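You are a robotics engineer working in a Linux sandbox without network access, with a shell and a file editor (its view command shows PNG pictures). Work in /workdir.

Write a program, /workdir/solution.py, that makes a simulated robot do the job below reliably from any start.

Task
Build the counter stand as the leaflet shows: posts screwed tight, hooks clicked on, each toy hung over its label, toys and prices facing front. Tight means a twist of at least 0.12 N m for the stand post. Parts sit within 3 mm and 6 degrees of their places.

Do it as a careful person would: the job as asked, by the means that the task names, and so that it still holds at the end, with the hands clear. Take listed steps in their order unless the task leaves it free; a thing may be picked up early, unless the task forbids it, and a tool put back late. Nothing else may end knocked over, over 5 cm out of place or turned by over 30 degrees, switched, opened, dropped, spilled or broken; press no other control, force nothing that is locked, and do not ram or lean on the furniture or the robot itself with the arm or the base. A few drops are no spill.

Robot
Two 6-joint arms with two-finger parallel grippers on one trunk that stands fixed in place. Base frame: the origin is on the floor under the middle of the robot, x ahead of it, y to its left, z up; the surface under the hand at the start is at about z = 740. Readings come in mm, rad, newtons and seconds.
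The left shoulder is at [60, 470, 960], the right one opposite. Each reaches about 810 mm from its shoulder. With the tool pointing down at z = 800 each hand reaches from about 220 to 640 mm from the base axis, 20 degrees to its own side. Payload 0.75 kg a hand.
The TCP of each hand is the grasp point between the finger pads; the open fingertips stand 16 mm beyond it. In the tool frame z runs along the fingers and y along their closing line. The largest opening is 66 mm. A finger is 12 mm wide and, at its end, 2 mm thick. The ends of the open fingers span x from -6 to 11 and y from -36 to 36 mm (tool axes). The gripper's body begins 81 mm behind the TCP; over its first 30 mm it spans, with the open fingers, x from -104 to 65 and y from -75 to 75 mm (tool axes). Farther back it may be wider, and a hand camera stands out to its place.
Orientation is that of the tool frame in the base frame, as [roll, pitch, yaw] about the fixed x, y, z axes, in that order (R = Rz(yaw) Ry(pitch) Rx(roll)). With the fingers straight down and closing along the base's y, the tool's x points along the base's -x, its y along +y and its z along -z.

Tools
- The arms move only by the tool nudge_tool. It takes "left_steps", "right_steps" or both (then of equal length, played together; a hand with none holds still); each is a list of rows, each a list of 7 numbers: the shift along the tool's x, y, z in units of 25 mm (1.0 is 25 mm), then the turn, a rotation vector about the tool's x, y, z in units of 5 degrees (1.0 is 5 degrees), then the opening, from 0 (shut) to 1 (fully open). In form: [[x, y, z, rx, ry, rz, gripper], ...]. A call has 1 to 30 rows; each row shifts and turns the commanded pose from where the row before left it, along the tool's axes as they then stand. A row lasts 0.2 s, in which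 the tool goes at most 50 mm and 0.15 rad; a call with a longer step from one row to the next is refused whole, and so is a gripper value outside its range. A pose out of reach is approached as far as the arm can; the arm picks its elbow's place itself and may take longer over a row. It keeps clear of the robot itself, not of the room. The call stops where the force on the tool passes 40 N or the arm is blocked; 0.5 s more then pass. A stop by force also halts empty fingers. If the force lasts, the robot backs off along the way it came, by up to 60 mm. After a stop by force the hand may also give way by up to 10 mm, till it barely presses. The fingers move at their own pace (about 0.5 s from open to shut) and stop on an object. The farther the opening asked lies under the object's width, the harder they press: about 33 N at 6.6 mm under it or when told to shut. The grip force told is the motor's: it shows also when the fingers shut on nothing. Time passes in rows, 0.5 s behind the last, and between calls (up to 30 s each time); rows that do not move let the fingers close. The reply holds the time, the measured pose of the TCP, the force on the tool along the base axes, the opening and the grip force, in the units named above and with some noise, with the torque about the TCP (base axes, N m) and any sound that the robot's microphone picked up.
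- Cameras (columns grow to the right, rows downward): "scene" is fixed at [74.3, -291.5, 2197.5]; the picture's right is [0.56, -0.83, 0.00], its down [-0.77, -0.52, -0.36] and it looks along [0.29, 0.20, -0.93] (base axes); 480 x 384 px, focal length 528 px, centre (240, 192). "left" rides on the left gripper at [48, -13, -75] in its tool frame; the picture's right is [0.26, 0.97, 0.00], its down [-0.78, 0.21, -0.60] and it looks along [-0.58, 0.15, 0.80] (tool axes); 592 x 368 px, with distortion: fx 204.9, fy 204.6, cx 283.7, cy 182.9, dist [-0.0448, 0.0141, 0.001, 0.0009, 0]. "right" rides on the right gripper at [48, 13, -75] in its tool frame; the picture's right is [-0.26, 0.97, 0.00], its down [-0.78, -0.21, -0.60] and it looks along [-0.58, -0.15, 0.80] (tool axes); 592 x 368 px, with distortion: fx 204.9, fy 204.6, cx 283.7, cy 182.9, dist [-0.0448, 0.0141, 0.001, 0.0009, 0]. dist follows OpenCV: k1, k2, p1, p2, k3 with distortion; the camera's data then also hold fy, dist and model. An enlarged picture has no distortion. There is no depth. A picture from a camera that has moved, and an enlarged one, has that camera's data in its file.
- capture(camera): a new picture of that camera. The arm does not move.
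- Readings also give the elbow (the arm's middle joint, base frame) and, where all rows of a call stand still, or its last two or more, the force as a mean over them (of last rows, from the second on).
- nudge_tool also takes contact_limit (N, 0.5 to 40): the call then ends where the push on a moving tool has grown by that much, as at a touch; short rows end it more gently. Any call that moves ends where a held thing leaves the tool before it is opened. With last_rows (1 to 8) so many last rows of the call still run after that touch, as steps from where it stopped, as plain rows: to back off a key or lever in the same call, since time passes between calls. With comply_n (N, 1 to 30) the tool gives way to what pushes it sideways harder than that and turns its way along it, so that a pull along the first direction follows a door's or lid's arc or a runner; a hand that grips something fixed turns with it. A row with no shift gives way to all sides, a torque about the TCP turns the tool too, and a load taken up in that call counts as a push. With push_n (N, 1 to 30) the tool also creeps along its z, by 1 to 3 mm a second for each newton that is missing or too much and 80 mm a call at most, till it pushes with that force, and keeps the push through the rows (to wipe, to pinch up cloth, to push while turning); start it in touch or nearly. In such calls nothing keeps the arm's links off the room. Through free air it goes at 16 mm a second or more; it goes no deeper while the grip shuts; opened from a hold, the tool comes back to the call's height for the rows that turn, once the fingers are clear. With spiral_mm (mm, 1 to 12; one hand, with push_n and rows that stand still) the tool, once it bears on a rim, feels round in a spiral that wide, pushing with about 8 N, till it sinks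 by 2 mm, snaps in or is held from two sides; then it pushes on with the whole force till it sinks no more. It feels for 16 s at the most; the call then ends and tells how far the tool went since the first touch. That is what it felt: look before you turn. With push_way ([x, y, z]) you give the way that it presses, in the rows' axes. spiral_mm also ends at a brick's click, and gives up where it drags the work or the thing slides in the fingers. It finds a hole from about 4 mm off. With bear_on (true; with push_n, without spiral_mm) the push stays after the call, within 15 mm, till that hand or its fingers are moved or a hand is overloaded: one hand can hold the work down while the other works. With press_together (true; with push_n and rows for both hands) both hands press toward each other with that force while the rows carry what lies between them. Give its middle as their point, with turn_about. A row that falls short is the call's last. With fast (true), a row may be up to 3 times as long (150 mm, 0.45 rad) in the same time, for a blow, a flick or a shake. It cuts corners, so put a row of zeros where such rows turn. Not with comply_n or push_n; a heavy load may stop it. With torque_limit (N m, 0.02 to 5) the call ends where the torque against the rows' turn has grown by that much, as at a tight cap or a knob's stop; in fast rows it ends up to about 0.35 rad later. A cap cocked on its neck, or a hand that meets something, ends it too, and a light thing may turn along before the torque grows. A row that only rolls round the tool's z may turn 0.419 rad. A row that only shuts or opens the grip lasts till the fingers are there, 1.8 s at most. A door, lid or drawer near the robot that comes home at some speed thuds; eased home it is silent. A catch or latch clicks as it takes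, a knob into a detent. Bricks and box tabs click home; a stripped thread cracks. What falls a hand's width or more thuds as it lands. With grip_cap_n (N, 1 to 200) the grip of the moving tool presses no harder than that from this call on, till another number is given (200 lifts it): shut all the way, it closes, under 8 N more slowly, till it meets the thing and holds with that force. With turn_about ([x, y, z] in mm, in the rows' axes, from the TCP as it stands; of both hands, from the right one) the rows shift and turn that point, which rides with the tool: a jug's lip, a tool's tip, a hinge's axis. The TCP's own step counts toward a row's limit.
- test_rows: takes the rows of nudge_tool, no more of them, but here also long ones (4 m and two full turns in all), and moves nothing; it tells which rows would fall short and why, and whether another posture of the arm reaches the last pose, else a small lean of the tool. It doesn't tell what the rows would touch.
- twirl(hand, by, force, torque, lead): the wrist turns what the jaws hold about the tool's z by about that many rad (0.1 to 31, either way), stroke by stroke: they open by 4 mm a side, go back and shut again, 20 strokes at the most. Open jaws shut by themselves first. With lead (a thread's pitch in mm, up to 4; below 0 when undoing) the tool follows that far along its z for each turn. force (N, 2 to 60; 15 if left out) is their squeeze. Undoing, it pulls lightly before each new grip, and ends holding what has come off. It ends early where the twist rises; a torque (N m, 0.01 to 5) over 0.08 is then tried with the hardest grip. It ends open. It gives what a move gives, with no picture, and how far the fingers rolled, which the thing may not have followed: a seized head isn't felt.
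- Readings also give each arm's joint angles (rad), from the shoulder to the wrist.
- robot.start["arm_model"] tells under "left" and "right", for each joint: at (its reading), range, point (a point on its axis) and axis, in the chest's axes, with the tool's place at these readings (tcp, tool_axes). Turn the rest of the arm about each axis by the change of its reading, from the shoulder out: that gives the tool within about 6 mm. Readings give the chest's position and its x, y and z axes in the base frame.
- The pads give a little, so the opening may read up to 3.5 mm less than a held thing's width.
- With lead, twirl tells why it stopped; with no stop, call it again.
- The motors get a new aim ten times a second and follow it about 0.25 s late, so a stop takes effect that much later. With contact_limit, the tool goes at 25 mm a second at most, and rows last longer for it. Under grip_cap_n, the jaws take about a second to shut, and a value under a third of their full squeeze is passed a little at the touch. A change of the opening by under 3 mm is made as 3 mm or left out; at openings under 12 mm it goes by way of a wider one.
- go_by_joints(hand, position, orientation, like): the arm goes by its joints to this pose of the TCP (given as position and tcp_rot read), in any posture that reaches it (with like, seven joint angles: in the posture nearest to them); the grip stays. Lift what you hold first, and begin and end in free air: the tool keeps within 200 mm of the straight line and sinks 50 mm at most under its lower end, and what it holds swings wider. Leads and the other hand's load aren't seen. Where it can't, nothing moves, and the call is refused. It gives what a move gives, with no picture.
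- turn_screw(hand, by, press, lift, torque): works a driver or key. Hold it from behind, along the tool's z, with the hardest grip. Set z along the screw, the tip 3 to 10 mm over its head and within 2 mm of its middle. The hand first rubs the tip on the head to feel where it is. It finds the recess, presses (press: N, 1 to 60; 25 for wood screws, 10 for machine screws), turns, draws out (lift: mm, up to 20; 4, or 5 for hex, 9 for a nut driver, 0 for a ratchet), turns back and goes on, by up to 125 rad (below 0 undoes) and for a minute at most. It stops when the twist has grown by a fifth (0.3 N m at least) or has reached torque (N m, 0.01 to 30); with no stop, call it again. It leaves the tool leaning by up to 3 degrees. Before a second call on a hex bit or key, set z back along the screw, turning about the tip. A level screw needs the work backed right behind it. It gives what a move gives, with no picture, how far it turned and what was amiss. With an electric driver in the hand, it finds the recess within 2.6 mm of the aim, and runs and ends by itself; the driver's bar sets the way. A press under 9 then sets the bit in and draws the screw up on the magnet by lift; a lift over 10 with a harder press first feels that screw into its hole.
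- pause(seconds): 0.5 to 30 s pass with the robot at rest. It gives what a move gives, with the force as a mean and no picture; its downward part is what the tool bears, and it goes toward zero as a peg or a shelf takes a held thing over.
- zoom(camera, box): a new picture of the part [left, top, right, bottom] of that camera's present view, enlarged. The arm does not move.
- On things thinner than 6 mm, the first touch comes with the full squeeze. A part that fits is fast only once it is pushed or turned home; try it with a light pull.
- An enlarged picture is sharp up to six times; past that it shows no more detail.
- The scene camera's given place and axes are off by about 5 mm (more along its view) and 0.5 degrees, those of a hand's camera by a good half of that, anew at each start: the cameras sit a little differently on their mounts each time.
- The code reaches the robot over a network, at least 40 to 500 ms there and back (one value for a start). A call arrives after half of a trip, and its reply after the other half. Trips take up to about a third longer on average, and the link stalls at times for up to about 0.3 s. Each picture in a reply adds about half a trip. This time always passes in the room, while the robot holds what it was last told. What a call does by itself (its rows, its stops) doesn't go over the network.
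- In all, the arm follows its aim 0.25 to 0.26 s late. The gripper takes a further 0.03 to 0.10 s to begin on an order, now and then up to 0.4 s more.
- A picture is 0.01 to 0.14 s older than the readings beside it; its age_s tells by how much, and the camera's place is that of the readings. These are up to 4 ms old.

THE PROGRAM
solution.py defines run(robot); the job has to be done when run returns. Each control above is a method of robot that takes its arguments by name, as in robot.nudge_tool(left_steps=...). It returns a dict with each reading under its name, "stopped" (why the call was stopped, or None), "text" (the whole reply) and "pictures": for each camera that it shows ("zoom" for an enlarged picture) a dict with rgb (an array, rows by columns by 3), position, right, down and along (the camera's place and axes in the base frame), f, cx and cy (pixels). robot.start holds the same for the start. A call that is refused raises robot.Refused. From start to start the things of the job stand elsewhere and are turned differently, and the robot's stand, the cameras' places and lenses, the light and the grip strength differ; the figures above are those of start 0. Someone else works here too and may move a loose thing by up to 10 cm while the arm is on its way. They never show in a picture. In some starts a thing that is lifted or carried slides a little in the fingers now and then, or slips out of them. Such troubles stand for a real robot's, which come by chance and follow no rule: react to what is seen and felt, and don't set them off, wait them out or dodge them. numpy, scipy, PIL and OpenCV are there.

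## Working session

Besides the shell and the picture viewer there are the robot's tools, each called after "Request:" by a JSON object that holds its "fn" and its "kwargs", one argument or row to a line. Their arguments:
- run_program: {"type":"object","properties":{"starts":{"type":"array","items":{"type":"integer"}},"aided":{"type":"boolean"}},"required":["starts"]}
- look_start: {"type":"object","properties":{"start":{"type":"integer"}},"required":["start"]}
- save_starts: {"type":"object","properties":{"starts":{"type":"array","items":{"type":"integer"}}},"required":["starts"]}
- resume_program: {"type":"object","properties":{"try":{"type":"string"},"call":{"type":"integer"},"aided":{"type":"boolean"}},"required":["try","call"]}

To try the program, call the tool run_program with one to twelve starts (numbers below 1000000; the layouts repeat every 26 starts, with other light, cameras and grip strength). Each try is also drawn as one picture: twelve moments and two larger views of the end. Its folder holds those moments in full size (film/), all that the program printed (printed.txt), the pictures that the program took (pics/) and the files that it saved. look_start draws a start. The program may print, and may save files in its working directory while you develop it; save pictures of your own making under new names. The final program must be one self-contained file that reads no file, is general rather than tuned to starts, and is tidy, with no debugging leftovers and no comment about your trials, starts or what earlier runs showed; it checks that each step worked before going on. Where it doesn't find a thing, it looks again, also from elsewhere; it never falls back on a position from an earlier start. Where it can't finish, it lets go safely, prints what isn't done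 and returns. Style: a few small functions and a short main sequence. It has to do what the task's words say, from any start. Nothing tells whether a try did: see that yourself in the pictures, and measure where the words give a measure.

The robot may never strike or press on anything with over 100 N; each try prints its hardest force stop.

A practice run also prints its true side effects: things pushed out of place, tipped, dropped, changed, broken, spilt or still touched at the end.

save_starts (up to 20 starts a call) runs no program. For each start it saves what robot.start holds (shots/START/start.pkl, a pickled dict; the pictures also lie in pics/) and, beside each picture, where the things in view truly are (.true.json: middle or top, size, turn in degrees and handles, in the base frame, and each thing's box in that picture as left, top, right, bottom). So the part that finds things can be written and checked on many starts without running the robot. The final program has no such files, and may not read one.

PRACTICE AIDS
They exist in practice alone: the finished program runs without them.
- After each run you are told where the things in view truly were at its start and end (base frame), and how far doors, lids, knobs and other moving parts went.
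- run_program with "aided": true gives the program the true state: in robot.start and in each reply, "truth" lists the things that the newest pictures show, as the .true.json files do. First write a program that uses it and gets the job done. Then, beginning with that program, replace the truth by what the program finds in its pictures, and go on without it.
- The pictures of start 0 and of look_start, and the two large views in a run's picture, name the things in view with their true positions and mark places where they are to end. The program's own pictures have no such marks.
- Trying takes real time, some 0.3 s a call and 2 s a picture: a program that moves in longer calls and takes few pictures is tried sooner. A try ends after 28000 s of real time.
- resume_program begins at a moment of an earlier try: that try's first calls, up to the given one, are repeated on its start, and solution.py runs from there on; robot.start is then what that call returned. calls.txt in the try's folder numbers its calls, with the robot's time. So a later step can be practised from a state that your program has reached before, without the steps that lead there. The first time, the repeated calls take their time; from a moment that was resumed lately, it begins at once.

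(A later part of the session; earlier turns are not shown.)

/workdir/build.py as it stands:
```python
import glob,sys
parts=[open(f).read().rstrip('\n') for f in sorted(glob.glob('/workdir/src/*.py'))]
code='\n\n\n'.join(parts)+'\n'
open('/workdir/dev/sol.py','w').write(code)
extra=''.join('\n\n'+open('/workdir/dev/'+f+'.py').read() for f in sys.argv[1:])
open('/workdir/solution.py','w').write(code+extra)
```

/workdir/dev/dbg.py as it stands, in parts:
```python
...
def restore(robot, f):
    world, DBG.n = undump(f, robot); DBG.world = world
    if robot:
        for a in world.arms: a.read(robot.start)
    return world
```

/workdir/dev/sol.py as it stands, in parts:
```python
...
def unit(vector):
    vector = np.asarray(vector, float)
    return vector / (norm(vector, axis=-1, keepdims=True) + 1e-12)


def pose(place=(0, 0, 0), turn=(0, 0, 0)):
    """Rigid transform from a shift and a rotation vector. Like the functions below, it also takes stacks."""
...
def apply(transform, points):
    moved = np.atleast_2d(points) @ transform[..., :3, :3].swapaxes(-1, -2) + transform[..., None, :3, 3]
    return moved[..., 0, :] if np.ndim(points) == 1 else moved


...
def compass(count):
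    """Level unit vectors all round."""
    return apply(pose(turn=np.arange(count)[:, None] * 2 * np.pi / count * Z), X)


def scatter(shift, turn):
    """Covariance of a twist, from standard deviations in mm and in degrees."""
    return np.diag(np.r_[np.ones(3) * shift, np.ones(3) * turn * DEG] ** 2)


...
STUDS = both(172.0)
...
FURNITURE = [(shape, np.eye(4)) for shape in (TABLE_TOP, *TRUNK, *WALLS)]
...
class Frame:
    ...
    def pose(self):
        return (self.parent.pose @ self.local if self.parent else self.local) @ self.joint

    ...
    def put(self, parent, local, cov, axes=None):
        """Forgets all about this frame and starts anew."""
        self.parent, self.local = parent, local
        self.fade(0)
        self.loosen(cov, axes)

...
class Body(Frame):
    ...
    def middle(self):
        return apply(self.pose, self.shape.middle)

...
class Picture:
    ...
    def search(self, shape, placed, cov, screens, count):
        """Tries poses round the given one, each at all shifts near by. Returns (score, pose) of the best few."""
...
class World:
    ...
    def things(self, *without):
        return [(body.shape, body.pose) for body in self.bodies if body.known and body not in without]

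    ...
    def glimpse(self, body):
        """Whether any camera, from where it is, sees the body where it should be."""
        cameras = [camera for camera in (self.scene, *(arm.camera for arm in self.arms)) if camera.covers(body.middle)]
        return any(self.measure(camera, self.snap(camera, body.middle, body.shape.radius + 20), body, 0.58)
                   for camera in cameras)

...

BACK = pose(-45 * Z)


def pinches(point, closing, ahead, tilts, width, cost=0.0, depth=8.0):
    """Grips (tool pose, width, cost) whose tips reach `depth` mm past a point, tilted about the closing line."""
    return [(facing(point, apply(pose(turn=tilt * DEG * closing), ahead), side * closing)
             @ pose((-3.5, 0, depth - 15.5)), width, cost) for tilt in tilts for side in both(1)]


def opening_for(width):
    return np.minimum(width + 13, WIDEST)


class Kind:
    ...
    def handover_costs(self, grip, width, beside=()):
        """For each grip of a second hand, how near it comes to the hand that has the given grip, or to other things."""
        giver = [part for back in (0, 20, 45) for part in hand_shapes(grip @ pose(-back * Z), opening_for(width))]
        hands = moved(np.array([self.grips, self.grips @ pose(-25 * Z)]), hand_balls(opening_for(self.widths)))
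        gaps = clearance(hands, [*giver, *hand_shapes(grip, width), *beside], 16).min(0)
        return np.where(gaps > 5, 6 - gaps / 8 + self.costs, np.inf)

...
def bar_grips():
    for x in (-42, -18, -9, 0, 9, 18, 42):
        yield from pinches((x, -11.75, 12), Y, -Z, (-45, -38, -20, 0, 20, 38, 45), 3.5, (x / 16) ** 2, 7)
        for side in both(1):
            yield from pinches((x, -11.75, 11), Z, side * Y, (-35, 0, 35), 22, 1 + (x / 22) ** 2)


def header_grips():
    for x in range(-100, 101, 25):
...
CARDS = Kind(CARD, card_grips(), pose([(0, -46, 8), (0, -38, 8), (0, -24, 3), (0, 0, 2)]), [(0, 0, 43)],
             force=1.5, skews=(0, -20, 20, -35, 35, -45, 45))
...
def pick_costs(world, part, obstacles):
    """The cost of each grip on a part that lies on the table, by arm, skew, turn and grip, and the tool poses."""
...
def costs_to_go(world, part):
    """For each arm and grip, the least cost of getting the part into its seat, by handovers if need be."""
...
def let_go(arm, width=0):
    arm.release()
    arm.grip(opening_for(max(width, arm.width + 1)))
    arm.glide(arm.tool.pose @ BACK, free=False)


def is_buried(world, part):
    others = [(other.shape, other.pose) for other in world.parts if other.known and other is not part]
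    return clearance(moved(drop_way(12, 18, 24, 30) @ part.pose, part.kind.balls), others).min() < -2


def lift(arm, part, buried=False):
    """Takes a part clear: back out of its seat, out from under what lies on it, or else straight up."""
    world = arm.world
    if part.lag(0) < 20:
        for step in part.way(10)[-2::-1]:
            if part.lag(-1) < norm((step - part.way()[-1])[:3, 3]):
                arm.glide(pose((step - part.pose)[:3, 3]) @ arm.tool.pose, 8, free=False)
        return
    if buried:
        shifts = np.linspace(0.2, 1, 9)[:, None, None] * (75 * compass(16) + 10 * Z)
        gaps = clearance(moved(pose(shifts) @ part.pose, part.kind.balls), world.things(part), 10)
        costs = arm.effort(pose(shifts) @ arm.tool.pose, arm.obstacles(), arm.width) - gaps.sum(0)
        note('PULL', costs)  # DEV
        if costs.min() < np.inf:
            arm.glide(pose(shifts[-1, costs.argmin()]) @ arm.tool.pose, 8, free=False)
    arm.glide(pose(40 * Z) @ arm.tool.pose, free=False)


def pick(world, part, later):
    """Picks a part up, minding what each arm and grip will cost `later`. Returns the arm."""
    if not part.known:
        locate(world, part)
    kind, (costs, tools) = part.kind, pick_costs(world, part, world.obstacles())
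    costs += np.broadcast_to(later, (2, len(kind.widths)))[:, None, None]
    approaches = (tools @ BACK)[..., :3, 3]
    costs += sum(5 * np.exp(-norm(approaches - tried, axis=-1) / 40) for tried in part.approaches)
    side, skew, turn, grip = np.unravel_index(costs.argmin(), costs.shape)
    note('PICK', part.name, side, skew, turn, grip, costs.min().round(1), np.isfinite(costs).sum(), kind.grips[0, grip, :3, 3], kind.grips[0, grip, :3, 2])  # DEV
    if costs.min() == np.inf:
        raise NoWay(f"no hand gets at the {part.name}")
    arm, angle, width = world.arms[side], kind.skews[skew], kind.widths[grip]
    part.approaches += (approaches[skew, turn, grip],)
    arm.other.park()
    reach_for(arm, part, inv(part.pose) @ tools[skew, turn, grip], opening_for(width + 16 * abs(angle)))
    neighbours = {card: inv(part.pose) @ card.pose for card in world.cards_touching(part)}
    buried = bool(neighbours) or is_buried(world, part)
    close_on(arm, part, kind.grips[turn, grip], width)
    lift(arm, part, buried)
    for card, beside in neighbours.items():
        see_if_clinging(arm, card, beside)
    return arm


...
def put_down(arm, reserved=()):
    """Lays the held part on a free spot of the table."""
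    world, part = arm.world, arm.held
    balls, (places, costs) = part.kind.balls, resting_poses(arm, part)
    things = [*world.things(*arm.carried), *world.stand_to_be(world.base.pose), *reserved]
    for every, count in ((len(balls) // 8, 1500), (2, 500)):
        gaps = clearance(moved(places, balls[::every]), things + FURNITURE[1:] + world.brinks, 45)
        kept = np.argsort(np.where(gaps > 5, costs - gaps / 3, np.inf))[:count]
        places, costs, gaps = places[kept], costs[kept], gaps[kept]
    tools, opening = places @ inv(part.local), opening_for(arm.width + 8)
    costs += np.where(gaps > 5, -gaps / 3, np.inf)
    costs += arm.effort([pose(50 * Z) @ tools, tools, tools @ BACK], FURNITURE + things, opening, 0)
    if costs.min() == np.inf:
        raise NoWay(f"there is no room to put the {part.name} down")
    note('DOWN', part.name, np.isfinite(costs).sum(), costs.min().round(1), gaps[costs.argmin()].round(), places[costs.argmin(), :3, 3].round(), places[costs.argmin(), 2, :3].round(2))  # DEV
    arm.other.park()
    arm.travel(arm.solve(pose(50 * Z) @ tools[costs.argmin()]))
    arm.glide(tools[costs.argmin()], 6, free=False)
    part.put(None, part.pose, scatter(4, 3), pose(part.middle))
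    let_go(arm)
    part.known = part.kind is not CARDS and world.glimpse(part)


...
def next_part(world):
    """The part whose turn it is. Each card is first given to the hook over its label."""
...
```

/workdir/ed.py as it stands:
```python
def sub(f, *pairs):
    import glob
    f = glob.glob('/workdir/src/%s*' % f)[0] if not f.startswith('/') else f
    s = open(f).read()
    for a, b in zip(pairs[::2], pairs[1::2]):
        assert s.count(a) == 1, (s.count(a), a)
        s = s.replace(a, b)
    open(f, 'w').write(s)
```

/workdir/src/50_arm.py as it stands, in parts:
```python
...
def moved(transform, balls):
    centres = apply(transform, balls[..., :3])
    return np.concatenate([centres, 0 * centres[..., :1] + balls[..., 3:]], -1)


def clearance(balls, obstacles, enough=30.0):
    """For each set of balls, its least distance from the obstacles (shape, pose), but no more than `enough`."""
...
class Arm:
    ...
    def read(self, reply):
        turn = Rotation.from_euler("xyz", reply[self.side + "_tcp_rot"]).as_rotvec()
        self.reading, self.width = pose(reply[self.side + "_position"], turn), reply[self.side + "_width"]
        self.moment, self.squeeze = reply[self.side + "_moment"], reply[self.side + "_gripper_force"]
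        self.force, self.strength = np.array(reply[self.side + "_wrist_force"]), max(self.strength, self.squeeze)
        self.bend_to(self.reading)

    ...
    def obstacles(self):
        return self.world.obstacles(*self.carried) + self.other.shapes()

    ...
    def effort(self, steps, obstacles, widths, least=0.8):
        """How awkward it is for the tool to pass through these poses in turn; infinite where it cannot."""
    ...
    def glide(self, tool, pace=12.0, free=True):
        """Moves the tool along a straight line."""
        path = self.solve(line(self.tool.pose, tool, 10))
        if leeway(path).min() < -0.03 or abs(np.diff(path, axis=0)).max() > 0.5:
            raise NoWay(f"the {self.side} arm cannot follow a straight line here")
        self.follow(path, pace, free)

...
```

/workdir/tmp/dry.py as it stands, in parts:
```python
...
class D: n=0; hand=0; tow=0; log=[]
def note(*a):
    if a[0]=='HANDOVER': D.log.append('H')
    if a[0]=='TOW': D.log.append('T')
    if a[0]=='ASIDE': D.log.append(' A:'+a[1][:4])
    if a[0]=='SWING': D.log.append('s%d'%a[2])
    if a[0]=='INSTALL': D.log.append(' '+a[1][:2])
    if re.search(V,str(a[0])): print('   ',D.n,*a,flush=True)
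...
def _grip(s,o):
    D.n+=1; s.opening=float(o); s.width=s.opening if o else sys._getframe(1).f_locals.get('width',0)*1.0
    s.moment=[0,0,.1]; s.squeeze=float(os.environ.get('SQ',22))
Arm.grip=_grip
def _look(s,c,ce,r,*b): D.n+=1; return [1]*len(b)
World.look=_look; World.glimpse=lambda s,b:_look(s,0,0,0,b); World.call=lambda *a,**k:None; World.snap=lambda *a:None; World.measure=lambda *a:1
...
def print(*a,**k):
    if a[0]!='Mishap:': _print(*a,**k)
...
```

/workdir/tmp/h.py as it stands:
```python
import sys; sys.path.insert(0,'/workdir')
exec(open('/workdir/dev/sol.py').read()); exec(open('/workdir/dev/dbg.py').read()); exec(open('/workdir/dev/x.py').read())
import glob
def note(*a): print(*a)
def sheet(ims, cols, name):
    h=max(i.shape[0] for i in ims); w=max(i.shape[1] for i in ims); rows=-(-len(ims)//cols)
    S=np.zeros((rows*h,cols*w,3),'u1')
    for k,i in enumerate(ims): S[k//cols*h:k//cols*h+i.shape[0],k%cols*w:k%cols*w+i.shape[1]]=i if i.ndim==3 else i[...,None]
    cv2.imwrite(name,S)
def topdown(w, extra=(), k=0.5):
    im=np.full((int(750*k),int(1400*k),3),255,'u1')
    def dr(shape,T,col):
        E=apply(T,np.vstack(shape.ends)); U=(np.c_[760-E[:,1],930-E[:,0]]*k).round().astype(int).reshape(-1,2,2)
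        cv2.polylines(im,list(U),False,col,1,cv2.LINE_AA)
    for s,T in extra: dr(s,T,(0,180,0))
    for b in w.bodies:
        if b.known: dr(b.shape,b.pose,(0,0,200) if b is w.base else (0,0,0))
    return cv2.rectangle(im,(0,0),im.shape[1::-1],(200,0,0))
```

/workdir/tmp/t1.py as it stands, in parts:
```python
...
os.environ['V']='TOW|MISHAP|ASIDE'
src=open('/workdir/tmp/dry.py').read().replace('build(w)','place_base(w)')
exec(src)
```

View /workdir/tmp/m.png

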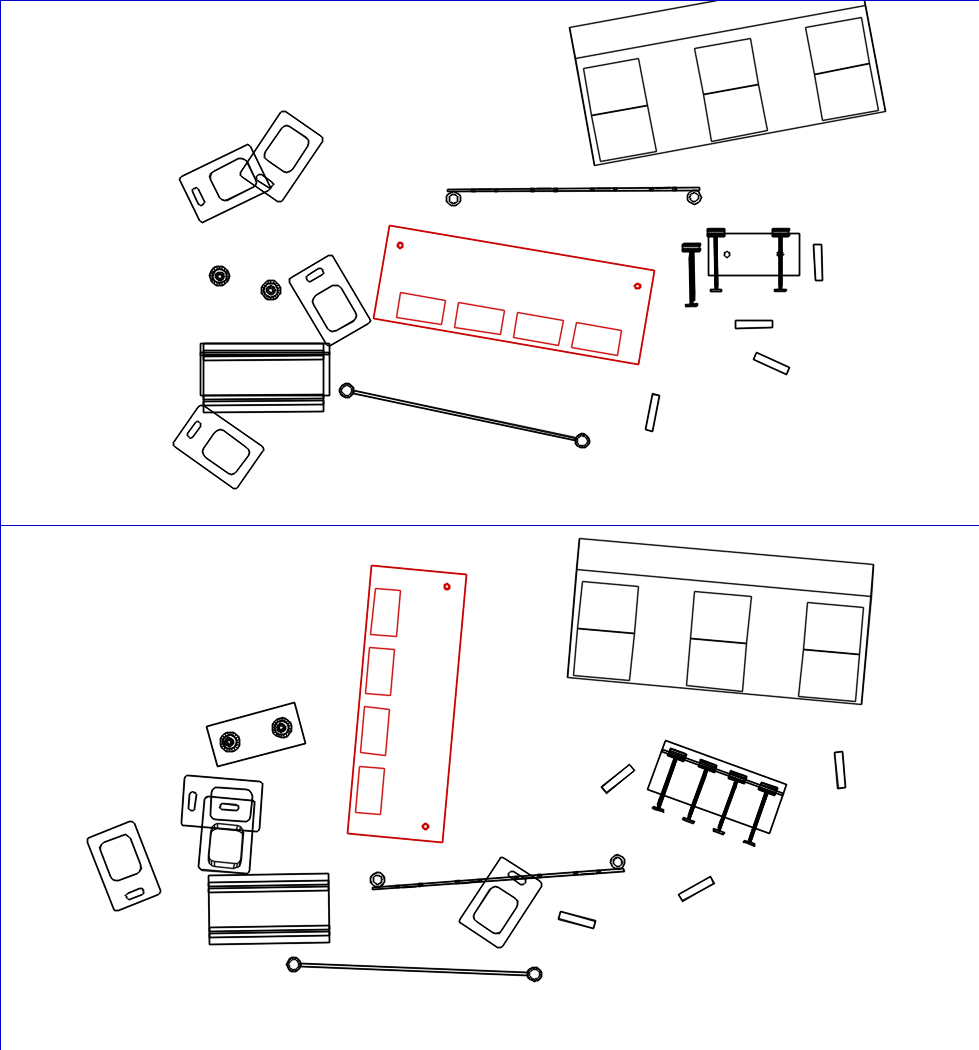

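```bash
cd /workdir; PYTHONPATH=. python - <<'E'
from ed import sub
sub('70', """BACK = pose(-45 * Z)
""", """BACK = pose(-45 * Z)
MAKESHIFT = 7  # A grip that costs so much does not bear the part's weight; it serves to slide the part nearer.
""", """            yield from pinches((x, -11.75, 11), Z, side * Y, (-35, 0, 35), 22, 1 + (x / 22) ** 2)
""", """            yield from pinches((x, -11.75, 11), Z, side * Y, (-35, 0, 35), 22, 1 + (x / 22) ** 2)
    for x, aside in itertools.product(STUDS, (-0.2, 0, 0.2)):
        yield from pinches((x, 0, 37), unit((1, aside, 0)), -Z, range(-80, 81, 20), 20, MAKESHIFT, 9)
""", "return np.where(gaps > 5, 6 - gaps / 8 + self.costs, np.inf)", "return np.where((gaps > 5) & (self.costs < MAKESHIFT), 6 - gaps / 8 + self.costs, np.inf)")
sub('80', """def lift(arm, part, buried=False):
    \"\"\"Takes a part clear: back out of its seat, out from under what lies on it, or else straight up.\"\"\"
    world = arm.world
""", """def pull(arm, part, rise):
    \"\"\"Draws a held part over the table, clear of other things and by choice toward the arm.\"\"\"
    shifts = pose(np.linspace(0.2, 1, 9)[:, None, None] * (75 * compass(24) + rise * Z))
    gaps = clearance(moved(shifts @ part.pose, part.kind.balls), arm.world.things(part), 10)
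    costs = arm.effort(shifts @ arm.tool.pose, arm.obstacles(), arm.width) - gaps.sum(0)
    costs += norm(apply(shifts[-1], part.middle) - arm.shoulder[:3, 3], axis=1).clip(550) / 10
    note('PULL', costs.argmin(), costs.min())  # DEV
    if costs.min() < np.inf:
        arm.glide(shifts[-1, costs.argmin()] @ arm.tool.pose, 8, free=False)


def lift(arm, part):
    \"\"\"Takes a part back out of its seat, or else straight up.\"\"\"
""", """    if buried:
        shifts = np.linspace(0.2, 1, 9)[:, None, None] * (75 * compass(16) + 10 * Z)
        gaps = clearance(moved(pose(shifts) @ part.pose, part.kind.balls), world.things(part), 10)
        costs = arm.effort(pose(shifts) @ arm.tool.pose, arm.obstacles(), arm.width) - gaps.sum(0)
        note('PULL', costs)  # DEV
        if costs.min() < np.inf:
            arm.glide(pose(shifts[-1, costs.argmin()]) @ arm.tool.pose, 8, free=False)
""", "", """    lift(arm, part, buried)
""", """    if kind.costs[grip] >= MAKESHIFT:
        pull(arm, part, 2)
        leave_on_table(arm, part)
        return pick(world, part, later)
    if buried:
        pull(arm, part, 10)
    lift(arm, part)
""", """    costs += np.broadcast_to(later, (2, len(kind.widths)))[:, None, None]
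""", """    after_sliding = np.min(later) + 6 * np.any(later) if len(part.approaches) < 6 and part.pose[2, 2] > 0.9 else np.inf
    costs += np.where(kind.costs < MAKESHIFT, later * np.ones((2, 1)), after_sliding)[:, None, None]
""", """def is_buried(""", """def leave_on_table(arm, part):
    part.put(None, part.pose, scatter(4, 3), pose(part.middle))
    let_go(arm)
    part.known = part.kind is not CARDS and arm.world.glimpse(part)


def is_buried(""", """    part.put(None, part.pose, scatter(4, 3), pose(part.middle))
    let_go(arm)
    part.known = part.kind is not CARDS and world.glimpse(part)
""", """    leave_on_table(arm, part)
""")
E
sed -i 's/s.moment=\[0,0,.1\]; /s.moment=[0,0,.1]; s.strength=0; /' tmp/dry.py
cat >> tmp/dry_patch.py <<'E'
E
python - <<'E'
s=open('/workdir/tmp/dry.py').read()
s=s.replace("def _look(s,c,ce,r,*b): D.n+=1; return [1]*len(b)","def _look(s,c,ce,r,*b): D.n+=1; return [0 if sys._getframe(1).f_code.co_name=='see_if_clinging' and not os.environ.get('CLING') else 1]*len(b)")
open('/workdir/tmp/dry.py','w').write(s)
E
python build.py dbg x e1; V='MISHAP|PULL|DOWN' ./dry 2 22c 7 9c
```

```text
    321 PULL 18 -17.84446579550324
    331 PULL 18 -21.868445886088892
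    341 PULL 17 -26.295503037220485
    616 PULL 14 -6.341300283453698
2 [513.  26.] -100 -> [497.  76.] -89 942 calls 44s  pos27s12 pos32s13 baH hoH ho ho ho toHH toHH toH toH prH pr pr prT he NOT DONE []
    9 DOWN header 80 -12.3 41 [675. 582. 741.] [0. 0. 1.]
    23 DOWN toy card 54 1.2 22 [722. 449. 767.] [ 0.37 -0.9  -0.24]
    61 DOWN price holder 500 -14.6 45 [ 443. -414.  741.] [0. 0. 1.]
    75 DOWN price holder 492 -14.7 45 [ 430. -514.  741.] [0. 0. 1.]
    89 DOWN bar 5 -1.6 13 [641. 318. 741.] [0. 0. 1.]
    749 PULL 15 53.21069446234716
22c [675. 179.] 175 -> [471.  21.] -100 990 calls 65s  A:head A:toy  A:pric A:pric A:barTTTT pos31s13 pos36s12 baH hoH ho ho ho to toH to toH pr pr pr pr heH NOT DONE []
    31 PULL 7 -22.40865042505652
    37 DOWN toy card 240 -10.5 45 [624. 554. 768.] [ 0.1   0.93 -0.37]
7 [479.  61.] -90 -> [479.  61.] -90 911 calls 42s  A:toy  pos36s15 pos28s12 baH hoH ho ho ho to toHH toH toH prH pr pr pr he NOT DONE []
    30 PULL 18 -33.95147983250497
    36 DOWN toy card 367 -10.5 45 [533. 606. 770.] [-0.34  0.92 -0.18]
9c [526.  48.] -89 -> [504.  47.] -81 936 calls 40s  A:toy  pos32s14 poHs24s10 baH hoH ho ho ho to toHH to toH prH prH pr prT he NOT DONE []
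```

```bash
cd /workdir; ./lg 043_start100 'INSTALL|MISHAP|PICK toy|GRIP toy|CLING' 100 | tail -24; cat > tmp/fu.py <<'E'
exec(open('/workdir/tmp/h.py').read())
import re
f=sorted(glob.glob('/workdir/runs/043_start100/state_[0-9]*.pkl'),key=lambda f:int(re.search(r'state_(\d+)',f)[1]))[-1]
w=restore(None,f); p=next_part(w); print(f,p.name,p.known,p.pose.round(2))
c,tools=pick_costs(w,p,FURNITURE); print('free',np.isfinite(c).sum((2,3)), CARDS.widths[-8:])
for b in w.bodies:
    if norm(b.middle-p.middle)<200: print('  ',b.name,b.middle.round(),np.isfinite(pick_costs(w,p,FURNITURE+[(b.shape,b.pose)])[0]).sum((0,2,3)))
print(costs_to_go(w,p)[:,-8:])
cv2.imwrite('/workdir/tmp/m.png',topdown(w,k=.6))
E
python tmp/fu.py
```

```text
1310 GRIP toy card 1.6 0.0 33.4
1313 CLING True
1326 GRIP toy card 1.6 0.6 33.1
1351 MISHAP the toy card does not show in the fingers [14.1, 65.7]
1356 INSTALL toy card 9 0
1375 PICK toy card 1 5 0 72 5.3 40 [24.82 0 56.12] [-0.26 0 -0.97]
1388 GRIP toy card 1.6 3.6 32.8
1410 GRIP toy card 1.6 0.4 33.0
1432 GRIP toy card 1.6 0.4 33.1
1463 INSTALL toy card 10 2
1485 PICK toy card 0 0 0 0 inf 0 [-17.51 0 50.54] [-0.71 0 -0.71]
1485 MISHAP no hand gets at the toy card [65.9, 14.4]
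1490 INSTALL toy card 10 3
1490 PICK toy card 0 0 0 0 inf 0 [-17.51 0 50.54] [-0.71 0 -0.71]
1490 MISHAP no hand gets at the toy card [65.9, 14.4]
1494 INSTALL toy card 10 4
1494 PICK toy card 0 0 0 0 inf 0 [-17.51 0 50.54] [-0.71 0 -0.71]
1494 MISHAP no hand gets at the toy card [65.9, 14.4]
1498 INSTALL toy card 10 5
1498 PICK toy card 0 0 0 0 inf 0 [-17.51 0 50.54] [-0.71 0 -0.71]
1498 MISHAP no hand gets at the toy card [65.9, 14.4]
1502 INSTALL toy card 10 6
1502 PICK toy card 0 0 0 0 inf 0 [-17.51 0 50.54] [-0.71 0 -0.71]
1502 MISHAP no hand gets at the toy card [65.9, 14.4]
/workdir/runs/043_start100/state_1502.pkl toy card True [[ -0.99   0.     0.16 459.63]
 [ -0.16  -0.    -0.99 355.65]
 [ -0.    -1.     0.   741.26]
 [  0.     0.     0.     1.  ]]
free [[6 0 0 0 0 0 0]
 [0 0 0 0 0 0 0]] [ 1.6  1.6 46.  46.  46.  46.  46.  46. ]
   rack [629. 397. 753.] [6 0 0 0 0 0 0]
   rack [381. 377. 750.] [0 0 0 0 0 0 0]
   toy card [460. 356. 751.] [6 0 0 0 0 0 0]
[[ 5.11  5.11  7.18 10.63  5.11  5.11  5.11  5.11]
 [ 6.26  6.26  7.34  9.48  6.26  6.26  6.26  6.26]]
```

```bash
cd /workdir; PYTHONPATH=. python - <<'E'
from ed import sub
sub('80', """    costs = np.array([arm.effort(steps, obstacles, opening_for(kind.widths + 16 * abs(skews))) for arm in world.arms])
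""", """    for least in (0.8, -4):  # Where there is no other way, the fingers may brush against things.
        costs = np.array([arm.effort(steps, obstacles, opening_for(kind.widths + 16 * abs(skews)), least)
                          for arm in world.arms]) + 10 * (least < 0)
        if costs.min() < np.inf:
            break
""")
E
python build.py dbg x e1; python tmp/fu.py | sed -n 5,9p; cp -r src tmp/src_046
```

```text
free [[6 0 0 0 0 0 0]
 [0 0 0 0 0 0 0]] [ 1.6  1.6 46.  46.  46.  46.  46.  46. ]
   rack [629. 397. 753.] [6 0 0 0 0 0 0]
   rack [381. 377. 750.] [5 2 2 0 0 0 0]
   toy card [460. 356. 751.] [6 0 0 0 0 0 0]
```

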